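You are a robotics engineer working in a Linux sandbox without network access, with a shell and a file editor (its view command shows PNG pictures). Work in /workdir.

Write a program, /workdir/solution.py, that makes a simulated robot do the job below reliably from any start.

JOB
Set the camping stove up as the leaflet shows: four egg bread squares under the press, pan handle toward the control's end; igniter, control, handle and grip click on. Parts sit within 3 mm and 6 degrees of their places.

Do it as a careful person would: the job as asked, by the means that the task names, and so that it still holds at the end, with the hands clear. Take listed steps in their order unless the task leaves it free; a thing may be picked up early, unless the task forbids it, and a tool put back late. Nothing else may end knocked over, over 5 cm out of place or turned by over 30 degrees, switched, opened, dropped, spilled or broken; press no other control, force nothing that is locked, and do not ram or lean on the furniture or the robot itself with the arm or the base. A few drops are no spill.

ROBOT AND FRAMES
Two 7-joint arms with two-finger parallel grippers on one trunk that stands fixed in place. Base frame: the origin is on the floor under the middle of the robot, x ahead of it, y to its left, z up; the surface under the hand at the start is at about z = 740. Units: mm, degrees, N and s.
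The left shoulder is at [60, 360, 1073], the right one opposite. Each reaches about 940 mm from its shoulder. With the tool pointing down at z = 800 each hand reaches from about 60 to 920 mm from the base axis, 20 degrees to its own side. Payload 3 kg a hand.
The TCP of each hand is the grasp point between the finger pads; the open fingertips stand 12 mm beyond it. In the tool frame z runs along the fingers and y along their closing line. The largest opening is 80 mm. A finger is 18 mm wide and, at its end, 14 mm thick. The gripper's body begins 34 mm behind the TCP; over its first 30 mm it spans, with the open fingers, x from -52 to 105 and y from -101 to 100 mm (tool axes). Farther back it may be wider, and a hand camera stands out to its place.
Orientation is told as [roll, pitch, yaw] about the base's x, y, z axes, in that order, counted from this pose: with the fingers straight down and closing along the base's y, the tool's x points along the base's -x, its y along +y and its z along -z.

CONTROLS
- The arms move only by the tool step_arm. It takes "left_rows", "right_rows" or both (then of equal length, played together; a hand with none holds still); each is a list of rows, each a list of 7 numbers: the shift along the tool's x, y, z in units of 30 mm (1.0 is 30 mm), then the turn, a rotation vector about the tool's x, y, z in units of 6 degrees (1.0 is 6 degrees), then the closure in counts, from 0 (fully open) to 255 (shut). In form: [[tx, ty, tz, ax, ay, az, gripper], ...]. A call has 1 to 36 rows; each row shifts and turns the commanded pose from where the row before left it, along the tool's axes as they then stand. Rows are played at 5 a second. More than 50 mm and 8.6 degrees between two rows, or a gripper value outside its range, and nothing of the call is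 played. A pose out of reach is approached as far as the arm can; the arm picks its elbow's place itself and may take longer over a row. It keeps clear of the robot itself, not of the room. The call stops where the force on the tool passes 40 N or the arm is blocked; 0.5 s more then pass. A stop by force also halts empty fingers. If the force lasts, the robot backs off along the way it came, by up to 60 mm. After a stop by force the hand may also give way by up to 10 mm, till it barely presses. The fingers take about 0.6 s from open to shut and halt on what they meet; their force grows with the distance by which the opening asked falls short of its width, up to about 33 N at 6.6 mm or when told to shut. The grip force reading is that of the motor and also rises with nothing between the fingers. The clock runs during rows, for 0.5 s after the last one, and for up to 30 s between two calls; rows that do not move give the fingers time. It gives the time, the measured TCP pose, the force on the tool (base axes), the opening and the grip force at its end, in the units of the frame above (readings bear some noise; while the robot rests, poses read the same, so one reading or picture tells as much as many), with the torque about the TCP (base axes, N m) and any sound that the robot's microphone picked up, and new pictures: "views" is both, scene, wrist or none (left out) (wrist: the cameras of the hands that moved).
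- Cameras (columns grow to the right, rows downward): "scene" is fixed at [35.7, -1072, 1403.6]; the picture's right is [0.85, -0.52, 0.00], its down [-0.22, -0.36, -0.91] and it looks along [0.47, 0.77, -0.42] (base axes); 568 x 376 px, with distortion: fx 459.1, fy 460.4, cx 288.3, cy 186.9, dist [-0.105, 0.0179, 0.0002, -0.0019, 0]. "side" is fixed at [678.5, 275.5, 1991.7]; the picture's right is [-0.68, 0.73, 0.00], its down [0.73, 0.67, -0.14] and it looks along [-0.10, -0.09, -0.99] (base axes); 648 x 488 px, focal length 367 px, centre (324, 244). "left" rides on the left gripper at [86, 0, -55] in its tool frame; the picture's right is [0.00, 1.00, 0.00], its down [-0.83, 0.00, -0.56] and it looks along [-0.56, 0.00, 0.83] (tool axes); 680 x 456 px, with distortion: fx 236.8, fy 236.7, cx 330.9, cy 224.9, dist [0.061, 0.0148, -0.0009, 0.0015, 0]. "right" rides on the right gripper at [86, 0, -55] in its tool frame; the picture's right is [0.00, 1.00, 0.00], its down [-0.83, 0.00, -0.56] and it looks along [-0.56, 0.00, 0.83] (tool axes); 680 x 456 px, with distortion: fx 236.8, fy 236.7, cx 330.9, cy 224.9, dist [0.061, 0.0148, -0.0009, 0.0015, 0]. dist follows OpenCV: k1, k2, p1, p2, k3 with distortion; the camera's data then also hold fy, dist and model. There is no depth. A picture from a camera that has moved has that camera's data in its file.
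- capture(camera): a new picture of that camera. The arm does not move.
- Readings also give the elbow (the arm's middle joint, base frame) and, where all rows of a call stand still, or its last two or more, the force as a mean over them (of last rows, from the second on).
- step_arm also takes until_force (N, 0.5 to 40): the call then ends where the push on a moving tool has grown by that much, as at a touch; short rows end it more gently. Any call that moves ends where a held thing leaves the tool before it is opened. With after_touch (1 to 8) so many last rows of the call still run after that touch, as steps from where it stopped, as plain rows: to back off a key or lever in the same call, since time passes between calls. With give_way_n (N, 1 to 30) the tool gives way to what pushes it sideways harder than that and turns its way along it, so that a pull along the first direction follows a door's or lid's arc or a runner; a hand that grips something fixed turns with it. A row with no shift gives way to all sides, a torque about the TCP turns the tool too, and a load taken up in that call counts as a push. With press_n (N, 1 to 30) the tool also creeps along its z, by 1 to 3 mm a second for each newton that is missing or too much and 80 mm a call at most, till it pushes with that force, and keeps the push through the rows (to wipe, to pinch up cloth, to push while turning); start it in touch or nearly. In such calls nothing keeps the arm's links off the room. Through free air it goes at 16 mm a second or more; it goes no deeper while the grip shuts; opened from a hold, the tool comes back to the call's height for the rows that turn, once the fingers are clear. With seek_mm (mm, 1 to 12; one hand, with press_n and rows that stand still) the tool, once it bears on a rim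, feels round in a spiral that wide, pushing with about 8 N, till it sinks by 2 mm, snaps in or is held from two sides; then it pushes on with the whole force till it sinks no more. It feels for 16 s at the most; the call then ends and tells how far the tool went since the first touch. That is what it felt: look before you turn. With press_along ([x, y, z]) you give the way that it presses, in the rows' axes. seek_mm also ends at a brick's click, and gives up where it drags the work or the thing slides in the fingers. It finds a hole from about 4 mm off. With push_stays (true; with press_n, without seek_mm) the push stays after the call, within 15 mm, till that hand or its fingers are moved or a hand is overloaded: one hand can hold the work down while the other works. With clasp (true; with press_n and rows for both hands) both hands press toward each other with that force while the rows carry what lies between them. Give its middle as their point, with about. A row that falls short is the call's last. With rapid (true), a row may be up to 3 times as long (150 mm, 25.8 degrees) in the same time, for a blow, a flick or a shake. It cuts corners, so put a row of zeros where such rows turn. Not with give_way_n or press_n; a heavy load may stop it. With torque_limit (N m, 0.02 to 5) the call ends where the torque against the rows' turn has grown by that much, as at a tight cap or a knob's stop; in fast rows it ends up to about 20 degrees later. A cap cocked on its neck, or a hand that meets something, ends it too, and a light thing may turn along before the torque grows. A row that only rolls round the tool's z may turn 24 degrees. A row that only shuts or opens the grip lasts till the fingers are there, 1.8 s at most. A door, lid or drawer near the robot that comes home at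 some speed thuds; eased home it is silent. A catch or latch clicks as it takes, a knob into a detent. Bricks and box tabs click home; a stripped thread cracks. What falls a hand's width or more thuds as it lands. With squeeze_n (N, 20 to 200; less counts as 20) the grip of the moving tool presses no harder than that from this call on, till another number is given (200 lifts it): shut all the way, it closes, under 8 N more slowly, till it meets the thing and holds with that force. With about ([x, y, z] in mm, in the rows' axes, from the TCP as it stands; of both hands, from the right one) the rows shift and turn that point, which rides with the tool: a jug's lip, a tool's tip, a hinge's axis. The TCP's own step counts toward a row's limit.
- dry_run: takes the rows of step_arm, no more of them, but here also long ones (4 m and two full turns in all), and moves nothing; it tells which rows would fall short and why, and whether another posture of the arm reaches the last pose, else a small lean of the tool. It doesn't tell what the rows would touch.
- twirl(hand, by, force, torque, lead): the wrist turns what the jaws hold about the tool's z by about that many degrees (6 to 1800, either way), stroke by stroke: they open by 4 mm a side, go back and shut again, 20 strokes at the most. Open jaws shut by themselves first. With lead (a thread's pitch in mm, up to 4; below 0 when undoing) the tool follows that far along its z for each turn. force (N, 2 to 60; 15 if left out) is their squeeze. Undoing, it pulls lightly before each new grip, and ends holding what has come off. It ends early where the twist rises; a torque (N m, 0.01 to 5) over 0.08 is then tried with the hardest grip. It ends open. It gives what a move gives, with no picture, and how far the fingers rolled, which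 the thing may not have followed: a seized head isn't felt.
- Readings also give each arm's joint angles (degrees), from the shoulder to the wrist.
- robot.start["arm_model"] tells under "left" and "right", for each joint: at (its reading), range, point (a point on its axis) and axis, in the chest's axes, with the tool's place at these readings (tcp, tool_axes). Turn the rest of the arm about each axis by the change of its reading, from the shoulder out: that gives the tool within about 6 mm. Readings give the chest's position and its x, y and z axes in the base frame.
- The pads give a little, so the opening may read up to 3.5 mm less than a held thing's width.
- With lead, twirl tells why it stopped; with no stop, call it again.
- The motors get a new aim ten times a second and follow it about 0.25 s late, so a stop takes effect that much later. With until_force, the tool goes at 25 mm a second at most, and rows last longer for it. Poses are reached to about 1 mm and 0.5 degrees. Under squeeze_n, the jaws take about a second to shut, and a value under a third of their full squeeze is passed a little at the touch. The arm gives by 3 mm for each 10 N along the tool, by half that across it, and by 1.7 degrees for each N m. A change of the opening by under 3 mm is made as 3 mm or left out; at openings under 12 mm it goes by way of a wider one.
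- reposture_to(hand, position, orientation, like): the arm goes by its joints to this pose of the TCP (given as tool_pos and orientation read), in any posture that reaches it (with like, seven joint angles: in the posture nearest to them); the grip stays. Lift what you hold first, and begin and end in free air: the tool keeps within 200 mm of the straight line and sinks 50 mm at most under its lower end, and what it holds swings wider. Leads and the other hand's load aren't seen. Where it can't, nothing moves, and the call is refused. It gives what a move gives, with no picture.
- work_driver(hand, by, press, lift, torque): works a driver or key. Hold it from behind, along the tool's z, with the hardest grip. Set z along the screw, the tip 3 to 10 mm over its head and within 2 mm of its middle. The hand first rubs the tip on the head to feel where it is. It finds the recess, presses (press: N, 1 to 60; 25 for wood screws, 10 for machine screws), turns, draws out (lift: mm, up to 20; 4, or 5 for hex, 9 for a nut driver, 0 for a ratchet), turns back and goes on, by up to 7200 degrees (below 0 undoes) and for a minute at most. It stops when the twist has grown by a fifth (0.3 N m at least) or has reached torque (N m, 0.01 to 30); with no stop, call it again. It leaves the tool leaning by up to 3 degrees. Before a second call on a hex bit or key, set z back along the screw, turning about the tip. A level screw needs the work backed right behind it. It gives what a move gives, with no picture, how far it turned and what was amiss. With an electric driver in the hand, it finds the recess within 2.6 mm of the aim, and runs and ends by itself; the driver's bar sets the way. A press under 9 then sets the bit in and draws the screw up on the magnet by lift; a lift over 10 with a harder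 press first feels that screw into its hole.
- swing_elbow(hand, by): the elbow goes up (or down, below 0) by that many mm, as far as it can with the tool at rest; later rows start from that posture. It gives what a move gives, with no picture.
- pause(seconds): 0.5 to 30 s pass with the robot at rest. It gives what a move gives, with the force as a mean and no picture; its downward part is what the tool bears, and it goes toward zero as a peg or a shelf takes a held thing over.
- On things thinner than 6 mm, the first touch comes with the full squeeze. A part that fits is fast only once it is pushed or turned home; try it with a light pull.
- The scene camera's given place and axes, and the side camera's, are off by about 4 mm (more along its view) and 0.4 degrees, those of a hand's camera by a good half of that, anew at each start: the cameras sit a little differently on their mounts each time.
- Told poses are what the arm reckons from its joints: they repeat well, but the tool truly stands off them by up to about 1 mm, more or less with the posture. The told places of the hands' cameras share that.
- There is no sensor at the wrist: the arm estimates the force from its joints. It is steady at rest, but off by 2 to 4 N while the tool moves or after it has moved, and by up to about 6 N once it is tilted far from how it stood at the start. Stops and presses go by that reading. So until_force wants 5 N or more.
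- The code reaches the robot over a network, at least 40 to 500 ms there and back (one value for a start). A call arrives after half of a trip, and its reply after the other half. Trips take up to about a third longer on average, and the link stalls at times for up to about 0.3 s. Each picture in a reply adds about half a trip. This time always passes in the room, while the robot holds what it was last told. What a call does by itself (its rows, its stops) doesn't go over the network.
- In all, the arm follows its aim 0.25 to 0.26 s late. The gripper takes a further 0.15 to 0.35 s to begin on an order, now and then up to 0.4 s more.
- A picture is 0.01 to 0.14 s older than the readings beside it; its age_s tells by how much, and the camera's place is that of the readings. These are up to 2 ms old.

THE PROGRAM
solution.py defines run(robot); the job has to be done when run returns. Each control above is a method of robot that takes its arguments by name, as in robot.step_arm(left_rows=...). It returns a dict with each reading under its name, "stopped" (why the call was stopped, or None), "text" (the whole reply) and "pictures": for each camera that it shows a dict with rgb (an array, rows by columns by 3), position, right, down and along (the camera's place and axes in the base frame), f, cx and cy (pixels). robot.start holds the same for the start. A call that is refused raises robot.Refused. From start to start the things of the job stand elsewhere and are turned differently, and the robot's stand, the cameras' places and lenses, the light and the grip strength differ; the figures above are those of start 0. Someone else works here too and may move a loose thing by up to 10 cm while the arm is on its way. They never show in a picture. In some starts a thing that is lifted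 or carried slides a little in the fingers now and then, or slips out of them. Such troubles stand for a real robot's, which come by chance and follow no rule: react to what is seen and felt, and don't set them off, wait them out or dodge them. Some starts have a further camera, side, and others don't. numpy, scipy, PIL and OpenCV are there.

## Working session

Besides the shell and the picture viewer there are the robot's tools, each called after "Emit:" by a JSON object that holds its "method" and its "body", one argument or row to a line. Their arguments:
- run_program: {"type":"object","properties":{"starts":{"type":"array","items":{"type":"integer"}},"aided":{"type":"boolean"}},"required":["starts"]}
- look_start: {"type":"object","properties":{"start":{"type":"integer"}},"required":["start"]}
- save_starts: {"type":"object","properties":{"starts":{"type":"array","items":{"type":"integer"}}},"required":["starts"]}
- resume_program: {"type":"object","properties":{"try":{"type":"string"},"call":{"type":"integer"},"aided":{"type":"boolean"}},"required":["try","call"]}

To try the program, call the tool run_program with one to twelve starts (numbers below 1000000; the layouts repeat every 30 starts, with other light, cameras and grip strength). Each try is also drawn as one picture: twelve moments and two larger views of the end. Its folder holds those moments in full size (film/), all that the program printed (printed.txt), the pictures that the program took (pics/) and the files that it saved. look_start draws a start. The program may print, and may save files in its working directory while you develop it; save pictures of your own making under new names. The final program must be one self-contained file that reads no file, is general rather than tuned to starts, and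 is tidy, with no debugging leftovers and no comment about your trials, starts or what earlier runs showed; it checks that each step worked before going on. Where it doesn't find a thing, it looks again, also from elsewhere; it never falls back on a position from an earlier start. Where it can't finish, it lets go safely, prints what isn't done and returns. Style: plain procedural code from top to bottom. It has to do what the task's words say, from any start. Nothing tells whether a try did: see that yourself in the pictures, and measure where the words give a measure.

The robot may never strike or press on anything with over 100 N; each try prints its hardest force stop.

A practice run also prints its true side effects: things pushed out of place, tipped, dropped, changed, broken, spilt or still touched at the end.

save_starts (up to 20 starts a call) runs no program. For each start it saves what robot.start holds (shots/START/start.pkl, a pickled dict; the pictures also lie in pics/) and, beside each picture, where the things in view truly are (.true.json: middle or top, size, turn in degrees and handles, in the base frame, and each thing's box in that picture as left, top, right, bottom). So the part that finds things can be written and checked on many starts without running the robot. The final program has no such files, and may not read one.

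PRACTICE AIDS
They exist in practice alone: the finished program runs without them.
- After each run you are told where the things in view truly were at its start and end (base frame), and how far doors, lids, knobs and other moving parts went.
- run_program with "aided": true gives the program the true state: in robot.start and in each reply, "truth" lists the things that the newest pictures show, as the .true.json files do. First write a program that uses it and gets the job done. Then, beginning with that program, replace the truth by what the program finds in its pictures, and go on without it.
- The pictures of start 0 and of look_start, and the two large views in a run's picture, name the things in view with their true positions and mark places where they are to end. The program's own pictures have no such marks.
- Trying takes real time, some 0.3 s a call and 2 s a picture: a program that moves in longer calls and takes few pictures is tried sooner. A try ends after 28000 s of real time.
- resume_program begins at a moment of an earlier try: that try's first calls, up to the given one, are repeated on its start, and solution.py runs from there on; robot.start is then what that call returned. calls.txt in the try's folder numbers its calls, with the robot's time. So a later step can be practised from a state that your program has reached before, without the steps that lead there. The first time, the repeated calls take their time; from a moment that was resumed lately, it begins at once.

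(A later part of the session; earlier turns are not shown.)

```bash
cd /workdir && cat src/a_shapes.py src/b_look.py
```

```text
"""Sets up the camping stove as its leaflet shows.

The hand cameras find the parts by colour and measure them by their edges. Each grip
and each path is checked against a height map of the table before the arm moves, and
each part is measured again once it is in its place. Units: mm, degrees, N.
"""
import itertools

import cv2
import numpy as np
from scipy.spatial.transform import Rotation

SIDE = {'left': 1, 'right': -1}
DOWN = np.diag([-1.0, 1.0, -1.0])
UP = np.array([0.0, 0.0, 1.0])
LENS = np.array([86.0, 0.0, -55.0])
TABLE = 740.0

# All that the program has learnt about the robot and the room.
W = {}


# ---------------------------------------------------------------- poses

def vec(*values):
    return np.array(values, float)


def turn(rotvec):
    return Rotation.from_rotvec(np.radians(np.asarray(rotvec, float))).as_matrix()


def spin(angle):
    return turn([0, 0, angle])


def wrap(angle, period=360.0):
    return (angle + period / 2) % period - period / 2


def pose(p=(0, 0, 0), R=np.eye(3)):
    T = np.eye(4)
    T[:3, :3], T[:3, 3] = R, p
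    return T


def flat(x, y, z, yaw=0.0):
    return pose((x, y, z), spin(yaw))


def moved(T, shift):
    return pose(T[:3, 3] + shift, T[:3, :3])


def carry(T, points):
    return points @ T[:3, :3].T + T[:3, 3]


def inverse(T):
    return pose(-T[:3, :3].T @ T[:3, 3], T[:3, :3].T)


def heading(v):
    return np.degrees(np.arctan2(v[1], v[0]))


def tilt(T):
    return np.degrees(np.arccos(np.clip(T[2, 2], -1, 1)))


def apart(A, B):
    return np.linalg.norm(A[:2, 3] - B[:2, 3])


def attitude(yaw=0.0, pitch=0.0, roll=0.0):
    """Tool axes. The camera looks toward yaw, and a positive pitch lifts it."""
    return spin(yaw) @ turn([roll, pitch, 0]) @ DOWN


# ---------------------------------------------------------------- shapes of the parts

def block(a, b, r, z0, z1, x=0.0, y=0.0, yaw=0.0, wall=np.inf, flare=0.0, tone=None, edges='t'):
    """A prism with half sizes a and b and corner radius r, narrower by flare at its foot.

    edges names the outlines that show well: top, bottom, inner top, inner underside and sides.
    """
    return dict(a=a, b=b, r=r, z0=z0, z1=z1, at=flat(x, y, 0, yaw), wall=wall, flare=flare,
                tone=tone, edges=edges)


def disc(r, z0, z1, **more):
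    return block(r, r, r, z0, z1, **more)


def radial(r0, r1, width, z0, z1, yaw, **more):
    x, y, _ = spin(yaw) @ vec((r0 + r1) / 2, 0, 0)
    return block((r1 - r0) / 2, width / 2, 0.5, z0, z1, x, y, yaw, **more)


DIAGONALS = (45, 135, 225, 315)
SHAPES = {
    'stove': [block(118, 88, 1, 54, 57.8, tone='grey'), block(120, 90, 5, 0, 54, edges=''),
              disc(49, 57.8, 62.3, x=-30), disc(8, 62, 75, x=-30, tone='brass', edges='ts'),
              disc(3.3, 58, 69.5, x=88, y=-55, edges='ts'), disc(3, 62, 74, x=-30, y=-40, edges=''),
              block(5, 8, 1, 20, 34, x=60, y=97, edges='')],
    'pan': [block(80, 80, 14, 0, 26.5, wall=3, flare=4, edges='ti'),
            block(75, 75, 10, 0, 3.6, tone='dark', edges=''),
            block(16.5, 11, 0.5, 19.5, 23.5, x=96.5, tone='grey'), disc(3.3, 23.5, 33, x=100, edges='')],
    'bowl': [disc(80, 0, 15, wall=3, flare=2.4), disc(77, 0, 3, wall=25.5, tone='grey', edges='i')],
    'press': [block(66, 66, 10, 0, 4.5, tone='grey'), disc(11, 5, 21, edges='ts'), disc(3.3, 21, 34, edges='')],
    'stand': [disc(73.5, 0, 5, wall=7.5, tone='dark', edges='tbiu')]
    + [radial(35, 73, 5, 35, 47, a, tone='dark', edges='tb') for a in DIAGONALS]
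    + [radial(65, 73, 5, 5, 35, a, edges='') for a in DIAGONALS],
    'bread': [block(24.3, 24.3, 6, 0, 17, tone='yellow')],
    'grip': [disc(17, 21, 25, tone='red'), disc(14, 0, 21, flare=3, edges='b')],
    'ring': [disc(28, 0, 11, wall=11, tone='brass', edges='tis')],
    'cover': [disc(28, 5, 13, tone='dark', edges='tbs'), disc(16, 0, 5, edges='')],
    'base': [disc(27, 0, 18, wall=18.7, tone='grey', edges='ts'), disc(16, 18, 23, wall=7.7, edges='ti')],
    'control': [disc(16, 0, 19.5, flare=-1, tone='dark', edges='tbs')],
    'handle': [disc(12, 0, 15.5, tone='grey'), block(51.5, 11, 3, 1, 14, x=63.5, tone='brown')],
    'igniter': [disc(7, 0, 22, tone='grey', edges='bs'), disc(5, 22, 24, flare=-2), disc(1.1, 24, 30, edges='s')],
}

# After how many degrees a part looks the same again; 0 for a round one.
PERIOD = dict(stove=360, pan=360, bowl=0, press=90, stand=90, bread=90, grip=0, ring=0, cover=0,
              base=0, control=0, handle=360, igniter=0)


def kind(name):
    return name.split()[0]


def beyond(s, q):
    """How far points in a prism's own axes lie outside its top outline."""
    dx, dy = np.abs(q[..., 0]) - s['a'] + s['r'], np.abs(q[..., 1]) - s['b'] + s['r']
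    return np.hypot(np.maximum(dx, 0), np.maximum(dy, 0)) + np.minimum(np.maximum(dx, dy), 0) - s['r']


def inside(name, points, skin=0.0):
    """Which points in the part's frame lie within skin of its material."""
    hit = np.zeros(points.shape[:-1], bool)
    for s in SHAPES[kind(name)]:
        q = carry(inverse(s['at']), points)
        d = beyond(s, q) + s['flare'] * (s['z1'] - q[..., 2]) / (s['z1'] - s['z0'])
        hit |= (d < skin) & (d > -s['wall'] - skin) & (q[..., 2] > s['z0'] - skin) & (q[..., 2] < s['z1'] + skin)
    return hit


def loop(s, z, inset, step):
    """Points and tangents round a prism, inset from its top outline."""
    r = max(s['r'] - inset, 0.1)
    a, b = s['a'] - s['r'], s['b'] - s['r']
    points, tangents = [], []
    for k, (u, v) in enumerate([(a, b), (b, a)] * 2):
        length = 2 * v + np.pi * r / 2
        n = max(round(length / step), 1)
        t = (np.arange(n) + 0.5) * length / n
        angle = np.maximum(t - 2 * v, 0) / r
        R = s['at'][:3, :3] @ spin(90 * k)
        points.append(np.c_[u + r * np.cos(angle), np.minimum(t - v, v) + r * np.sin(angle), 0 * t + z] @ R.T)
        tangents.append(np.c_[-np.sin(angle), np.cos(angle), 0 * t] @ R.T)
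    return np.vstack(points) + s['at'][:3, 3], np.vstack(tangents)


def radius(name):
    return max(np.linalg.norm(s['at'][:2, 3]) + np.hypot(s['a'] - s['r'], s['b'] - s['r']) + s['r']
               for s in SHAPES[kind(name)])


def height(name):
    return max(s['z1'] for s in SHAPES[kind(name)])


def outline(name, eye):
    """Points and tangents on the part's edges, in its frame, as seen from eye."""
    step = 1.5 + radius(name) / 22
    lines = []
    for s in SHAPES[kind(name)]:
        for edge, z, inset in (('t', s['z1'], 0), ('b', s['z0'], s['flare']),
                               ('i', s['z1'], s['wall']), ('u', s['z0'], s['wall'])):
            if edge in s['edges']:
                lines.append(loop(s, z, inset, step))
        towards = eye - s['at'][:3, 3]
        if 's' in s['edges'] and np.hypot(*towards[:2]) > 1.5 * s['r']:
            z = np.arange(s['z0'] + 1.5, s['z1'] - 1, min(step, 2.5))
            for side in (-1, 1):
                angle = heading(towards) + side * np.degrees(np.arccos(s['r'] / np.hypot(*towards[:2])))
                slant = UP + spin(angle) @ vec(s['flare'] / (s['z1'] - s['z0']), 0, 0)
                top = s['at'][:3, 3] + spin(angle) @ vec(s['r'], 0, s['z1'])
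                lines.append((top + (z - s['z1'])[:, None] * slant, np.tile(slant, (len(z), 1))))
    return np.vstack([p for p, _ in lines]), np.vstack([t for _, t in lines])


def hull(name, step=4.0):
    """Points all over the part's outside, in its frame."""
    points = []
    for s in SHAPES[kind(name)]:
        for f in np.linspace(0, 1, int((s['z1'] - s['z0']) / step) + 2):
            points.append(loop(s, s['z1'] + f * (s['z0'] - s['z1']), f * s['flare'], step)[0])
    return np.vstack(points)


# ---------------------------------------------------------------- pictures

# Edges of a finger as the hand camera sees them: tool x, y outward from the pad's face, z.
FINGER_EDGES = np.array([
    [(8.97, 14.17, 9.17), (8.28, -0.23, 9.25)], [(9.06, 9.16, 8.58), (8.87, 9.4, -6.26)],
    [(8.8, 7.68, -6.75), (-8.41, 7.86, -6.34)], [(-8.41, 7.86, -6.34), (-8.75, 0.5, -5.66)],
    [(8.97, 14.17, 9.17), (8.77, 14.42, -6.59)], [(8.78, 16.07, -6.8), (10.45, 25.13, -22.98)],
    [(10.45, 25.13, -22.98), (10.18, 25.36, -29.11)], [(-8.41, 7.86, -6.34), (-10.35, 16.22, -20.71)],
    [(10.07, 11.74, -23.18), (10.61, 11.29, -31.45)], [(10.22, 16.51, -23.2), (10.07, 11.74, -23.18)]])
FINGER_SHIFT = vec(0.3, 0.0, 0.0)

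# The boxes that hold a finger: x, y outward from the pad's face, z.
FINGER_BOXES = [((-9, 9), (0, 14.4), (-7, 12)), ((-10.5, 10.5), (7, 20), (-15, -7)),
                ((-10.5, 10.5), (11, 26), (-34, -15))]


def project(view, points):
    """Pixels of points; those behind the lens or far to its side land outside the picture."""
    q = (points - view['at'][:3, 3]) @ view['at'][:3, :3]
    depth = np.maximum(q[..., 2], 1e-3)
    x, y = np.clip(q[..., 0] / depth, -3, 3), np.clip(q[..., 1] / depth, -3, 3)
    k1, k2, p1, p2 = view['dist'][:4]
    r2 = x * x + y * y
    k = 1 + r2 * (k1 + k2 * r2)
    return np.stack([view['f'] * (x * k + 2 * p1 * x * y + p2 * (r2 + 2 * x * x)) + view['cx'],
                     view['fy'] * (y * k + p1 * (r2 + 2 * y * y) + 2 * p2 * x * y) + view['cy']], -1)


def sample(image, pixels, smooth=cv2.INTER_LINEAR):
    shape = pixels.shape[:-1]
    grid = np.ascontiguousarray(pixels, np.float32).reshape(-1, shape[-1], 2)
    return cv2.remap(image, grid, None, smooth).reshape(shape + image.shape[2:])


def finger_corners(gap, side):
    return [np.array([(x, side * (gap / 2 + y), z) for x, y, z in itertools.product(*box)])
            for box in FINGER_BOXES]


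def make_view(picture, hand, at_tool, gap):
    """A hand camera's picture with its true place and a mask of what the fingers leave free."""
    view = {key: picture[key] for key in ('f', 'fy', 'cx', 'cy', 'dist')}
    view.update(at=at_tool @ W['lens'][hand], tool=at_tool, hand=hand, rgb=picture['rgb'], slopes={})
    view['soft'] = cv2.GaussianBlur(picture['rgb'].astype(np.float32), (0, 0), 0.6) + 25
    view['frame'] = np.zeros(picture['rgb'].shape[:2], np.float32)
    view['frame'][4:-20, 4:-4] = 1
    view['free'] = view['frame'].copy()
    for side in (-1, 1):
        for corners in finger_corners(gap, side):
            rim = cv2.convexHull(project(view, carry(at_tool, corners)).round().astype(np.int32))
            cv2.fillConvexPoly(view['free'], rim, 0)
    view['free'] = cv2.erode(view['free'], np.ones((7, 7)))
    return view


def slopes(view, blur):
    """The products of the colour gradients, from which an edge of any direction can be read."""
    if blur not in view['slopes']:
        soft = np.log(cv2.GaussianBlur(view['soft'], (0, 0), blur))
        gx, gy = (cv2.Sobel(soft, -1, *order) * (blur + 0.5) / 8 for order in ((1, 0), (0, 1)))
        view['slopes'][blur] = np.dstack([(gx * gx).sum(2), (gx * gy).sum(2), (gy * gy).sum(2)])
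    return view['slopes'][blur]


def hidden(points, eye, things):
    """Which points the things, given as (name, pose), hide from eye."""
    rays = eye - points
    rays /= np.linalg.norm(rays, axis=1, keepdims=True)
    trail = points[:, None] + np.geomspace(1.2, 110, 26)[:, None] * rays[:, None]
    hit = np.zeros(len(points), bool)
    for name, T in things:
        local = carry(inverse(T), trail)
        near = (np.abs(local[..., :2]).max(-1) < radius(name)) & (local[..., 2] < height(name))
        solid = np.zeros(near.shape, bool)
        solid[near] = inside(name, local[near], -0.25)
        hit |= solid.any(1)
    return hit


def in_sight(view, points):
    pixels = project(view, points)[None]
    ahead_of_fingers = carry(inverse(view['tool']), points)[:, 0] > 11
    return np.where(ahead_of_fingers, sample(view['frame'], pixels)[0], sample(view['free'], pixels)[0]) > 0.9


def visible_edges(name, T, view, others=()):
    eye = view['at'][:3, 3]
    points, tangents = outline(name, carry(inverse(T), eye))
    points, tangents = carry(T, points), tangents @ T[:3, :3].T
    shown = in_sight(view, points)
    shown[shown] = ~hidden(points[shown], eye, [(name, T), *others])
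    return points[shown], tangents[shown]


# ---------------------------------------------------------------- fitting a shape to edges

def nudges(steps, pivot):
    """Rigid motions from rows of shifts and turns in the pivot's axes."""
    D = np.tile(np.eye(4), (len(steps), 1, 1))
    D[:, :3, :3], D[:, :3, 3] = turn(steps[:, 3:]), steps[:, :3]
    return pivot @ D @ inverse(pivot)


def trace(view, edges, D):
    """Pixels and unit normals of the edge points under each of the motions D."""
    points, tangents = edges
    R = D[:, :3, :3].transpose(0, 2, 1)
    placed = points @ R + D[:, None, :3, 3]
    pixels = project(view, placed)
    along = project(view, placed + 0.3 * tangents @ R) - pixels
    along /= np.linalg.norm(along, axis=-1, keepdims=True) + 1e-9
    return pixels, along[..., ::-1] * [-1, 1]


def edge_strength(view, edges, D, blur):
    """For each motion and point, from 0 to 1, how well the picture has an edge of that direction."""
    pixels, n = trace(view, edges, D)
    xx, xy, yy = np.moveaxis(sample(slopes(view, blur), pixels), -1, 0)
    across = np.maximum(xx * n[..., 0] ** 2 + 2 * xy * n[..., 0] * n[..., 1] + yy * n[..., 1] ** 2, 0)
    across, along = np.sqrt(across), np.sqrt(np.maximum(xx + yy - across, 0))
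    return np.maximum(across - 2 * along, 0) / (across + 0.06)


def nearest_edges(view, pixels, normals, reach):
    """How far along its normal the strongest edge near each pixel lies, and whether there is one."""
    steps = np.arange(-reach - 1, reach + 1.01, 0.5)
    profile = sample(view['soft'], pixels[:, None] + steps[:, None] * normals[:, None], cv2.INTER_CUBIC)
    slope = np.linalg.norm(profile[:, 2:] - profile[:, :-2], axis=2)
    best = 1 + np.argmax(slope[:, 1:-1], 1)
    a, b, c = (slope[np.arange(len(best)), best + k] for k in (-1, 0, 1))
    fraction = np.clip(0.5 * (a - c) / np.minimum(a - 2 * b + c, -1e-6), -1, 1)
    return steps[best + 1] + 0.5 * fraction, (b >= a) & (b >= c) & (b > 0.03 * profile.mean((1, 2)))


def search_edges(pairs, pivot, span, tries):
    """The motion within span that lays the edges best on the pictures, found from coarse to fine."""
    rng = np.random.default_rng(0)
    pairs = [(view, (p[::len(p) // 50 + 1], t[::len(p) // 50 + 1])) for view, (p, t) in pairs]
    scales = [view['f'] / np.linalg.norm(p.mean(0) - view['at'][:3, 3]) for view, (p, _) in pairs]
    lever = np.radians(max(np.linalg.norm(p - pivot[:3, 3], axis=1).max() for _, (p, _) in pairs))
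    extent = span * np.repeat([1, lever], 3)
    pitch = max((np.prod(np.maximum(2 * extent, 1)[span > 0]) / tries) ** (1 / np.count_nonzero(span)), 0.5)
    steps = rng.uniform(-1, 1, (tries, 6)) * span
    steps[0] = 0
    for _ in range(4):
        score = 0
        for (view, edges), scale in zip(pairs, scales):
            blur = float(np.clip(2 ** np.round(np.log2(0.5 * pitch * scale)), 1, 4))
            score = score + edge_strength(view, edges, nudges(steps, pivot), blur).sum(1)
        leaders = steps[np.argsort(-score)[:12]]
        spread = np.minimum(span / 2, 0.6 * pitch / np.repeat([1, lever], 3))
        steps = np.vstack([leaders, np.repeat(leaders, 20, 0) + rng.normal(size=(240, 6)) * spread])
        steps = np.clip(steps, -span, span)
        pitch *= 0.55
    return leaders[0]


def polish_edges(pairs, pivot, span, step):
    """Least squares from step on, to a fraction of a pixel; span acts as a loose prior."""
    free = np.flatnonzero(span)
    step = step.copy()
    for reach in (2.5, 2, 1.5, 1.5, 1.5):
        D = nudges(np.vstack([step, step + 1e-3 * np.eye(6)[free]]), pivot)
        H, g = np.diag(1 / span[free] ** 2), -step[free] / span[free] ** 2
        for view, edges in pairs:
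            pixels, normals = trace(view, edges, D)
            miss, found = nearest_edges(view, pixels[0], normals[0], reach)
            J = ((pixels[1:] - pixels[0]) * normals[0]).sum(-1) / 1e-3
            weight = found / (1 + (miss / (0.4 * reach)) ** 2)
            H, g = H + (J * weight) @ J.T, g + (J * weight) @ miss
        step[free] += np.linalg.solve(H, g)
    return step


def fit(name, T, views, span, pivot=None, others=(), tries=500):
    """The pose near T that fits the views best, and the share of its edges that they confirm.

    span limits the shifts and turns along the axes of pivot, by default the room's at the part.
    """
    pivot = pose(T[:3, 3]) if pivot is None else pivot
    span = np.array(span, float)
    for coarse in (True, False):
        pairs = [(view, visible_edges(name, T, view, others)) for view in views]
        pairs = [pair for pair in pairs if len(pair[1][0]) >= 12]
        if not pairs:
            return T, 0.0
        step = search_edges(pairs, pivot, span, tries) if coarse else polish_edges(pairs, pivot, span, np.zeros(6))
        D = nudges(step[None], pivot)
        T = D[0] @ T
    return T, float(np.concatenate([edge_strength(view, edges, D, 1.0)[0] for view, edges in pairs]).mean())


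def calibrate(hand, picture, at_tool, gap):
    """Finds how the hand camera really sits on its mount, from where it sees the fingers."""
    W['lens'][hand] = inverse(at_tool) @ pose(picture['position'],
                                              np.c_[picture['right'], picture['down'], picture['along']])
    view = make_view(picture, hand, at_tool, gap)
    ends = np.vstack([(FINGER_EDGES + FINGER_SHIFT + [0, gap / 2, 0]) * [1, side, 1] for side in (-1, 1)])
    along = ends[:, 1] - ends[:, 0]
    points = ends[:, :1] + np.linspace(0.15, 0.85, 8)[:, None] * along[:, None]
    tangents = np.repeat(along / np.linalg.norm(along, axis=1, keepdims=True), 8, 0)
    pairs = [(view, (carry(at_tool, points.reshape(-1, 3)), tangents @ at_tool[:3, :3].T))]
    step = search_edges(pairs, view['at'], vec(6, 6, 12, 0, 0, 0), 8000)
    step = polish_edges(pairs, view['at'], vec(6, 6, 12, 0.4, 0.4, 0.4), step)
    W['lens'][hand] = W['lens'][hand] @ inverse(nudges(step[None], np.eye(4))[0])
```

```bash
cd /workdir && cat src/c_find.py && cat dev/kin.py
```

```text
# ---------------------------------------------------------------- finding the parts on the table

CELL = 2.5
MAP_X, MAP_Y = np.arange(150, 1150, CELL), np.arange(-800, 800, CELL)
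MAP = np.stack(np.broadcast_arrays(MAP_X[:, None], MAP_Y, 0.0), -1).astype(np.float32)
COUNT = dict.fromkeys(SHAPES, 1) | dict(bread=4)
LYING = pose((-10, 0, 7), turn([0, 90, 0]))
LEAFLET_LEAN = 0.65


def cell_of(points):
    i = np.clip((points[..., 0] - MAP_X[0]) / CELL + 0.5, 0, len(MAP_X) - 1).astype(int)
    j = np.clip((points[..., 1] - MAP_Y[0]) / CELL + 0.5, 0, len(MAP_Y) - 1).astype(int)
    return i, j


def brush(size):
    n = 2 * round(size / CELL) + 1
    return cv2.getStructuringElement(cv2.MORPH_ELLIPSE, (n, n))


def ramp(value, start, end):
    return np.clip((value - start) / (end - start), 0, 1)


def add_tones(view):
    """Grades each pixel from 0 to 1 for each tone, with the bare table's colour as the reference."""
    log = np.log(cv2.GaussianBlur(view['rgb'].astype(np.float32), (0, 0), 1.0) + 6)
    colour = np.dstack([log[..., 0] - log[..., 1], log[..., 1] - log[..., 2], log.mean(2)])
    table = (MAP[::6, ::6] + TABLE * UP).reshape(-1, 3)
    table = table[in_sight(view, table) & (np.linalg.norm(table - view['at'][:3, 3], axis=1) < 520)]
    seen = sample(colour, project(view, table)[None])[0]
    warm = seen[(seen[:, 0] > 0.13) & (seen[:, 0] < 0.5)]
    red, yellow, light = np.moveaxis(colour - np.median(warm if len(warm) > 20 else seen, 0), -1, 0)
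    not_green = ramp(red, -0.5, -0.38)
    view['tones'] = dict(
        grey=ramp(red, -0.1, -0.18) * ramp(yellow, 0.05, -0.08) * ramp(light, -0.6, -0.1) * not_green,
        dark=ramp(red, -0.03, -0.14) * ramp(yellow, 0.2, 0) * ramp(light, 0.25, -0.25) * not_green,
        yellow=ramp(red, -0.04, -0.11) * ramp(yellow, 0.05, 0.2) * not_green,
        brass=ramp(yellow, 0.3, 0.5) * ramp(red, -0.14, -0.07) * ramp(red, 0.35, 0.2),
        red=ramp(red, 0.35, 0.6),
        brown=ramp(red - 0.3 * yellow, 0.05, 0.12) * ramp(red, 0.5, 0.3),
        wood=ramp(abs(red - 0.3 * yellow), 0.12, 0.08) * ramp(abs(yellow), 0.42, 0.32) * ramp(red, -0.17, -0.12))
    view['planes'] = {}


def plane(view, z):
    """The pixel of each map cell at height z, and how much this view counts there."""
    z = round(z / 4) * 4
    if z not in view['planes']:
        points = MAP[::2, ::2] + z * UP
        pixels = cv2.resize(project(view, points).astype(np.float32), MAP.shape[1::-1]) 
        reach = np.linalg.norm(MAP + z * UP - view['at'][:3, 3], axis=-1)
        view['planes'][z] = pixels, (sample(view['free'], pixels) * (300 / reach) ** 6).astype(np.float32)
    return view['planes'][z]


def tone_map(views, tone, z):
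    total, weights = 0, 0.002
    for view in views:
        pixels, weight = plane(view, z)
        total, weights = total + sample(view['tones'][tone], pixels) * weight, weights + weight
    return total / weights


def relief(name, T):
    """The part's top surface as a height map over the table."""
    top = np.zeros(MAP.shape[:2], np.float32)
    for s in SHAPES[kind(name)]:
        if tilt(T) > 10:
            rim = carry(T, np.vstack([loop(s, z, 0, 3)[0] for z in (s['z0'], s['z1'])]))
            patch = cv2.fillConvexPoly(0 * top, cv2.convexHull(np.int32(np.transpose(cell_of(rim)[::-1]))), 1)
            top = np.maximum(top, patch * rim[:, 2].max())
            continue
        (i0, i1), (j0, j1) = cell_of(T[:3, 3] + radius(name) * vec(-1.1, 1.1)[:, None])
        d = beyond(s, carry(inverse(T @ s['at']), MAP[i0:i1, j0:j1] + T[2, 3] * UP))
        top[i0:i1, j0:j1] = np.maximum(top[i0:i1, j0:j1], ((d < 0.5) & (d > -s['wall'] - 0.5)) * (T[2, 3] + s['z1']))
    return top


def tone_kernels(name, yaw):
    """For each tone and height of the part, a kernel: that tone on the part, and not round it."""
    n = int((radius(name) + 12) / CELL)
    grid = np.stack(np.broadcast_arrays(np.arange(-n, n + 1)[:, None], np.arange(-n, n + 1), 0), -1) * CELL
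    shape = [block(10, 7, 1, 0, 8, tone='grey')] if name == 'igniter' else SHAPES[name]
    areas, near = {}, np.full(grid.shape[:2], np.inf)
    for s in shape:
        d = beyond(s, carry(inverse(flat(0, 0, 0, yaw) @ s['at']), grid))
        d = np.maximum(d, -s['wall'] - d)
        near = np.minimum(near, d)
        if s['tone']:
            areas[s['tone'], s['z1']] = areas.get((s['tone'], s['z1']), False) | (d < 0)
    around = (near > 4) & (near < 12)
    share = {key: area.sum() ** 0.25 for key, area in areas.items()}
    return {key: (area / area.sum() - around / around.sum()) * share[key] / sum(share.values())
            for key, area in areas.items()}


def candidates(name, views, allowed, floor, number):
    """The places where the part's tones fit best, as (score, pose)."""
    period = 180 if name == 'igniter' else PERIOD[name]
    yaws = np.arange(0, max(period, 1), 6 if radius(name) > 60 else 15)
    maps, best, best_yaw = {}, np.zeros(allowed.shape, np.float32), np.zeros(allowed.shape)
    for yaw in yaws:
        score = 0
        for (tone, z), kernel in tone_kernels(name, yaw).items():
            if (tone, z) not in maps:
                maps[tone, z] = tone_map(views, tone, floor + z)
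            score = score + cv2.filter2D(maps[tone, z], -1, kernel.astype(np.float32))
        best_yaw[score > best] = yaw
        best = np.maximum(best, score)
    best *= allowed
    found = []
    for _ in range(number):
        i, j = np.unravel_index(np.argmax(best), best.shape)
        if best[i, j] < 0.1:
            break
        found.append((best[i, j], flat(MAP_X[i], MAP_Y[j], floor, best_yaw[i, j])))
        cv2.circle(best, (int(j), int(i)), round(max(0.4 * radius(name), 14) / CELL), 0, -1)
    return found


def best_views(views, T, number=4):
    place = T[None, :3, 3] + 10 * UP
    worth = [(0.3 + in_sight(view, place)[0]) * (sample(view['frame'], project(view, place)[None])[0, 0] + 0.1)
             / np.linalg.norm(place - view['at'][:3, 3]) for view in views]
    return [views[k] for k in np.argsort(worth)[::-1][:number]]


def locate(name, views, allowed, others, number=1, floor=TABLE):
    """Up to number poses of a part in the views, the most convincing first."""
    results = []
    for score, T in candidates(name, views, allowed, floor, number + 3):
        if name == 'igniter':
            guesses = [T @ flat(0, 0, 0, yaw) @ LYING for yaw in (0, 180)] + [T]
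        else:
            guesses = [T @ flat(0, 0, 0, yaw) for yaw in ((0, 180) if name == 'stove' else (0,))]
        fits = []
        for guess in guesses:
            turns = 20 if tilt(guess) > 45 else 9 if PERIOD[name] else 0
            fits.append(fit(name, guess, best_views(views, T), (6, 6, 0, 0, 0, turns), others=others, tries=250))
        T, support = max(fits, key=lambda f: f[1])
        results.append((score * support, support, T))
    results.sort(key=lambda r: -r[0])
    chosen = []
    for merit, support, T in results:
        if merit > 0.07 and support > 0.22 and all(apart(T, other) > radius(name) for other in chosen):
            chosen.append(T)
    return chosen[:number]


def silhouettes(view, things):
    mask = np.zeros(view['free'].shape, np.float32)
    for name, T in things:
        pixels = project(view, carry(T, hull(name, 8)))
        if np.abs(pixels).max() < 3000:
            cv2.fillConvexPoly(mask, cv2.convexHull(pixels.round().astype(np.int32)), 1)
    return cv2.dilate(mask, np.ones((7, 7)))


def bare_table(views):
    """Where any view shows the table's wood."""
    bare = np.zeros(MAP.shape[:2], np.uint8)
    for view in views:
        pixels, weight = plane(view, TABLE)
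        wood = np.uint8((sample(view['tones']['wood'], pixels) > 0.5) & (weight > 0.004))
        bare |= cv2.morphologyEx(wood, cv2.MORPH_OPEN, brush(3))
    return bare


def map_walls(views):
    """The heights of the walls and of the leaflets, which lean back from the edge of the bare table."""
    bare = cv2.morphologyEx(bare_table(views), cv2.MORPH_OPEN, brush(10))
    _, labels, stats, _ = cv2.connectedComponentsWithStats(bare)
    bare = (labels > 0) & (stats[labels, cv2.CC_STAT_AREA] * CELL ** 2 > 6000)
    rear, left = MAP_X[bare.sum(1) > 12].max(), MAP_Y[bare.sum(0) > 40].max()
    far = np.where(bare, MAP_X[:, None], 0).max(0)
    screened = (far < rear - 120) & (MAP_Y < left - 250)
    foot = np.median(far[screened & (np.abs(MAP_Y) < 200)]) if screened[np.abs(MAP_Y) < 200].any() else rear
    screened = np.uint8((far < foot + 30) & (MAP_Y < left - 250))[None]
    screened = cv2.morphologyEx(screened, cv2.MORPH_OPEN, np.ones((1, 50), np.uint8))[0]
    room = TABLE + np.clip((MAP[..., 0] - foot) / LEAFLET_LEAN, 0, 285) * screened
    room[(MAP[..., 0] > rear) | (MAP[..., 1] > left)] = 3000
    return room.astype(np.float32)


def map_clutter(views, walls, things):
    """The heights of things that are no part of the job: whatever no view shows to be empty."""
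    shown = np.zeros(MAP.shape[:2])
    for view in views:
        pixels, weight = plane(view, TABLE)
        shown += (weight > 0.01) * (1 - sample(silhouettes(view, things), pixels))
    taken = np.uint8((shown > 0.9) & (bare_table(views) == 0) & (walls <= TABLE) & (MAP[..., 0] > 330))
    for name, T in things:
        taken &= cv2.dilate(relief(name, T), brush(6)) == 0
    taken = cv2.morphologyEx(taken, cv2.MORPH_OPEN, brush(5)) > 0
    points, top = MAP[taken], np.full(taken.sum(), TABLE + 90.0)
    for z in TABLE + np.arange(85, 0, -5):
        for view in views if len(points) else ():
            pixels = project(view, points + z * UP)[:, None]
            wood = cv2.erode(view['tones']['wood'], np.ones((3, 3))) * view['free']
            top[sample(wood, pixels)[:, 0] > 0.5] = z
    clutter = np.full(MAP.shape[:2], TABLE, np.float32)
    clutter[taken] = top
    return clutter


def open_table(walls, things):
    """The cells where the middle of a further part can lie."""
    top = walls
    for name, T in things:
        top = np.maximum(top, cv2.morphologyEx(relief(name, T), cv2.MORPH_CLOSE, brush(1)))
    return cv2.dilate(top, brush(6)) <= TABLE


import numpy as np, cv2, pickle
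from scipy.spatial.transform import Rotation
DOWN=np.diag([-1.,1.,-1.])
SIDE={'left':1,'right':-1}
CAM=np.array([86.,0,-55])
W={}
def turn(v): return Rotation.from_rotvec(np.radians(np.asarray(v,float))).as_matrix()
def spin(a): return turn([0,0,a])
def wrap(a,period=360.): return (a+period/2)%period-period/2
def attitude(yaw=0,pitch=0,roll=0):
    return spin(yaw)@turn([roll,pitch,0])@DOWN
def split(R):
    z=R[:,2]; ax=np.cross([0,0,-1.],z); s=np.linalg.norm(ax)
    lean=ax/s*np.degrees(np.arctan2(s,-z[2])) if s>1e-9 else np.zeros(3)
    F=turn(-lean)@R@DOWN
    return lean,np.degrees(np.arctan2(F[1,0],F[0,0]))
def forward(hand,q):
    m=W['model'][hand]; n=len(q)
    R=np.tile(np.eye(3),(n,1,1)); t=np.zeros((n,3)); pts=[];axs=[]
    for j in range(7):
        a=np.array(m['axis'][j]); a/=np.linalg.norm(a); c=np.array(m['point'][j])+W['chest']
        pts.append(R@c+t); axs.append(R@a)
        J=turn((q[:,j]-m['at'][j])[:,None]*a)
        t=t+np.einsum('nij,nj->ni',R,c-J@c); R=R@J
    return R@(np.array(m['tcp'])+W['chest'])+t,R@np.array(m['tool_axes']).T,np.stack(pts,1),np.stack(axs,1)
def joints_for(hand,P,R):
    P=np.asarray(P,float).reshape(-1,3); R=np.asarray(R).reshape(-1,3,3); s=SIDE[hand]
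    w=P-200*R[:,:,2]-(np.array(W['model'][hand]['point'][0])+W['chest'])
    az=np.degrees(np.arctan2(w[:,1],w[:,0])); yaw=np.degrees(np.arctan2(-R[:,0,1]-R[:,1,0],R[:,1,1]-R[:,0,0]))
    q=np.tile([0,30,0,100,0,55,0.],(len(P),1)); q[:,0]=-s*az; q[:,6]=wrap(s*(yaw-az)+45)-45
    free=[0,1,3,4,5,6]
    for _ in range(25):
        p,A,pts,axs=forward(hand,q)
        e=np.c_[(P-p)/300,Rotation.from_matrix(R@A.transpose(0,2,1)).as_rotvec()]
        J=np.concatenate([np.cross(axs,p[:,None]-pts)/300,axs],2)[:,free]
        d=np.degrees(np.linalg.solve(J@J.transpose(0,2,1)+1e-3*np.eye(6),J@e[:,:,None])[:,:,0])
        q[:,free]+=d*np.minimum(1,20/(np.abs(d).max(1,keepdims=True)+1e-9))
        q[:,3]=np.clip(q[:,3],28,174)
    q[:,6]=wrap(q[:,6]+45)-45
    return q,300*np.linalg.norm(e,axis=1)
def begin(robot):
    W['aim']={}
    W['robot']=robot; W['last']=robot.start; W['model']=robot.start.get('arm_model') or pickle.load(open('/workdir/shots/0/start.pkl','rb'))['arm_model']; W['chest']=np.array(robot.start['chest position'])
    W['grip']={h:int(round(255*(1-robot.start[h+'_finger_gap']/80))) if robot.start[h+'_grasp_force']<5 else 255 for h in SIDE}
def tool(hand):
    r=W['last']; return np.array(r[hand+'_tool_pos'],float),Rotation.from_euler('xyz',r[hand+'_orientation'],degrees=True).as_matrix()@DOWN
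def aim(hand): return W['aim'].get(hand) or tool(hand)
def winding(hand,R,q):
    yaw=split(R)[1]; near=SIDE[hand]*(q[6]-q[0]-q[2])
    return near+wrap(yaw-near)
def path(hand,stops,pace=40):
    p,R=aim(hand); lean=split(R)[0]; yaw=winding(hand,R,W['last'][hand+'_joint angles']); out=[]
    for p1,R1 in stops:
        p1=np.asarray(p1,float); lean1=split(R1)[0]; yaw1=yaw+wrap(split(R1)[1]-yaw)
        if abs(yaw1-yaw)>20: yaw1=winding(hand,R1,joints_for(hand,p1,R1)[0][0])
        n=int(np.ceil(max(1e-6,np.linalg.norm(p1-p)/pace,np.hypot(yaw1-yaw,np.linalg.norm(lean1-lean))/7.5)))
        for f in np.arange(1,n+1)/n: out.append((p+f*(p1-p),turn(lean+f*(lean1-lean))@spin(yaw+f*(yaw1-yaw))@DOWN))
        p,lean,yaw=p1,lean1,yaw1
    return out
def rows_of(hand,poses):
    p,R=aim(hand); rows=[]
    for p1,R1 in poses:
        rows.append([*(R.T@(p1-p)/30).tolist(),*(np.degrees(Rotation.from_matrix(R.T@R1).as_rotvec())/6).tolist(),W['grip'][hand]]); p,R=p1,R1
    return rows
def play(hand,rows,**kw):
    p,R=aim(hand)
    for row in rows: p,R=p+R@np.array(row[:3])*30,R@turn(np.array(row[3:6])*6)
    W['aim'][hand]=p,R
    for i in range(0,len(rows),36):
        r=W['last']=W['robot'].step_arm(**{hand+'_rows':rows[i:i+36]},**kw)
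        if r['stopped']: break
    if r['stopped'] or 'press_n' in kw or np.linalg.norm(tool(hand)[0]-p)>4: W['aim'].pop(hand)
    return r
def go(hand,*stops,pace=40,**kw):
    r=play(hand,rows_of(hand,path(hand,stops,pace)),**kw)
    if r['stopped'] and 'until_force' not in kw: print('STOP',hand,r['stopped'])
    return r
def err(hand,p,R):
    a,A=tool(hand); return np.round(a-p,1).tolist(),np.round(np.degrees(Rotation.from_matrix(A@R.T).as_rotvec()),1).tolist()
def fingers(hand,g,**kw):
    W['grip'][hand]=int(g); return play(hand,[[0,0,0,0,0,0,int(g)]],**kw)
def snap(h,name):
    r=W['robot'].capture(camera=h); pic=dict(r['pictures'][h])
    if h in SIDE: pic['tool']=tool(h); pic['gap']=W['last'][h+'_finger_gap']; pic['hand']=h
    pic['other']={k:tool(k) for k in SIDE}
    pic['truth']=r.get('truth'); pickle.dump(pic,open(name+'.pkl','wb')); return pic
def st(h):
    r=W['last']; return f"t={r['t']} p={r[h+'_tool_pos']} o={r[h+'_orientation']} F={r[h+'_force']} T={r[h+'_wrist_torque']} gap={r[h+'_finger_gap']} gf={r[h+'_grasp_force']} stop={str(r['stopped'])[:90]} "+' '.join(f'{k}={v}' for k,v in r.items() if not k.startswith(('left_','right_','chest','left joints','right joints')) and k not in('t','text','truth','pictures','stopped','arm_model','stops so far') and not k.startswith('stopped'))

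def pause(t=0.5): W['last']=W['robot'].pause(seconds=t); return W['last']
def viewpose(t,d,R,off=0.12):
    c=np.array(t,float)-d*(R@[-0.563,0,0.826])+off*d*(R@[-0.826,0,-0.563]); return c-R@CAM,R
def rise(h,z=930):
    p,R=aim(h); return (np.array([p[0],p[1],max(z,p[2])]),R)
def logto():
    import sys; sys.stdout=open('log.txt','w',buffering=1)
def truth(name=None,cam='scene'):
    T=W['robot'].capture(camera=cam)['truth']
    if isinstance(T,dict): T=T['things']
    return [t for t in T if name is None or name in t['name']]
def tr(name,cam='scene'):
    for t in truth(name,cam): print('  TRUTH',t['name'],t['centre'],'yaw',t['yaw'],'tilt',t['tilt'],t['foot_top_z'])
def gapto(h,gap,**kw): return fingers(h,round(255*(1-gap/80)),**kw)
def P(*a): return np.array(a,float)
def shift(h,d,pace=40,**kw):
    p,R=aim(h); return go(h,(p+np.array(d,float),R),pace=pace,**kw)
def still(h,n=3,**kw): return play(h,[[0,0,0,0,0,0,W['grip'][h]]]*n,**kw)
def settle(h,p,R,n=4,tol=0.3):
    log=[]
    for _ in range(n):
        a,A=tool(h); e=np.linalg.norm(a-p); w=np.degrees(Rotation.from_matrix(A.T@R).as_rotvec()); log.append((round(e,2),round(np.linalg.norm(w),2)))
        if e<tol and np.linalg.norm(w)<.25: break
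        W['aim'].pop(h,None); go(h,(p,R)); 
    W['aim'][h]=p,R
    return log
```

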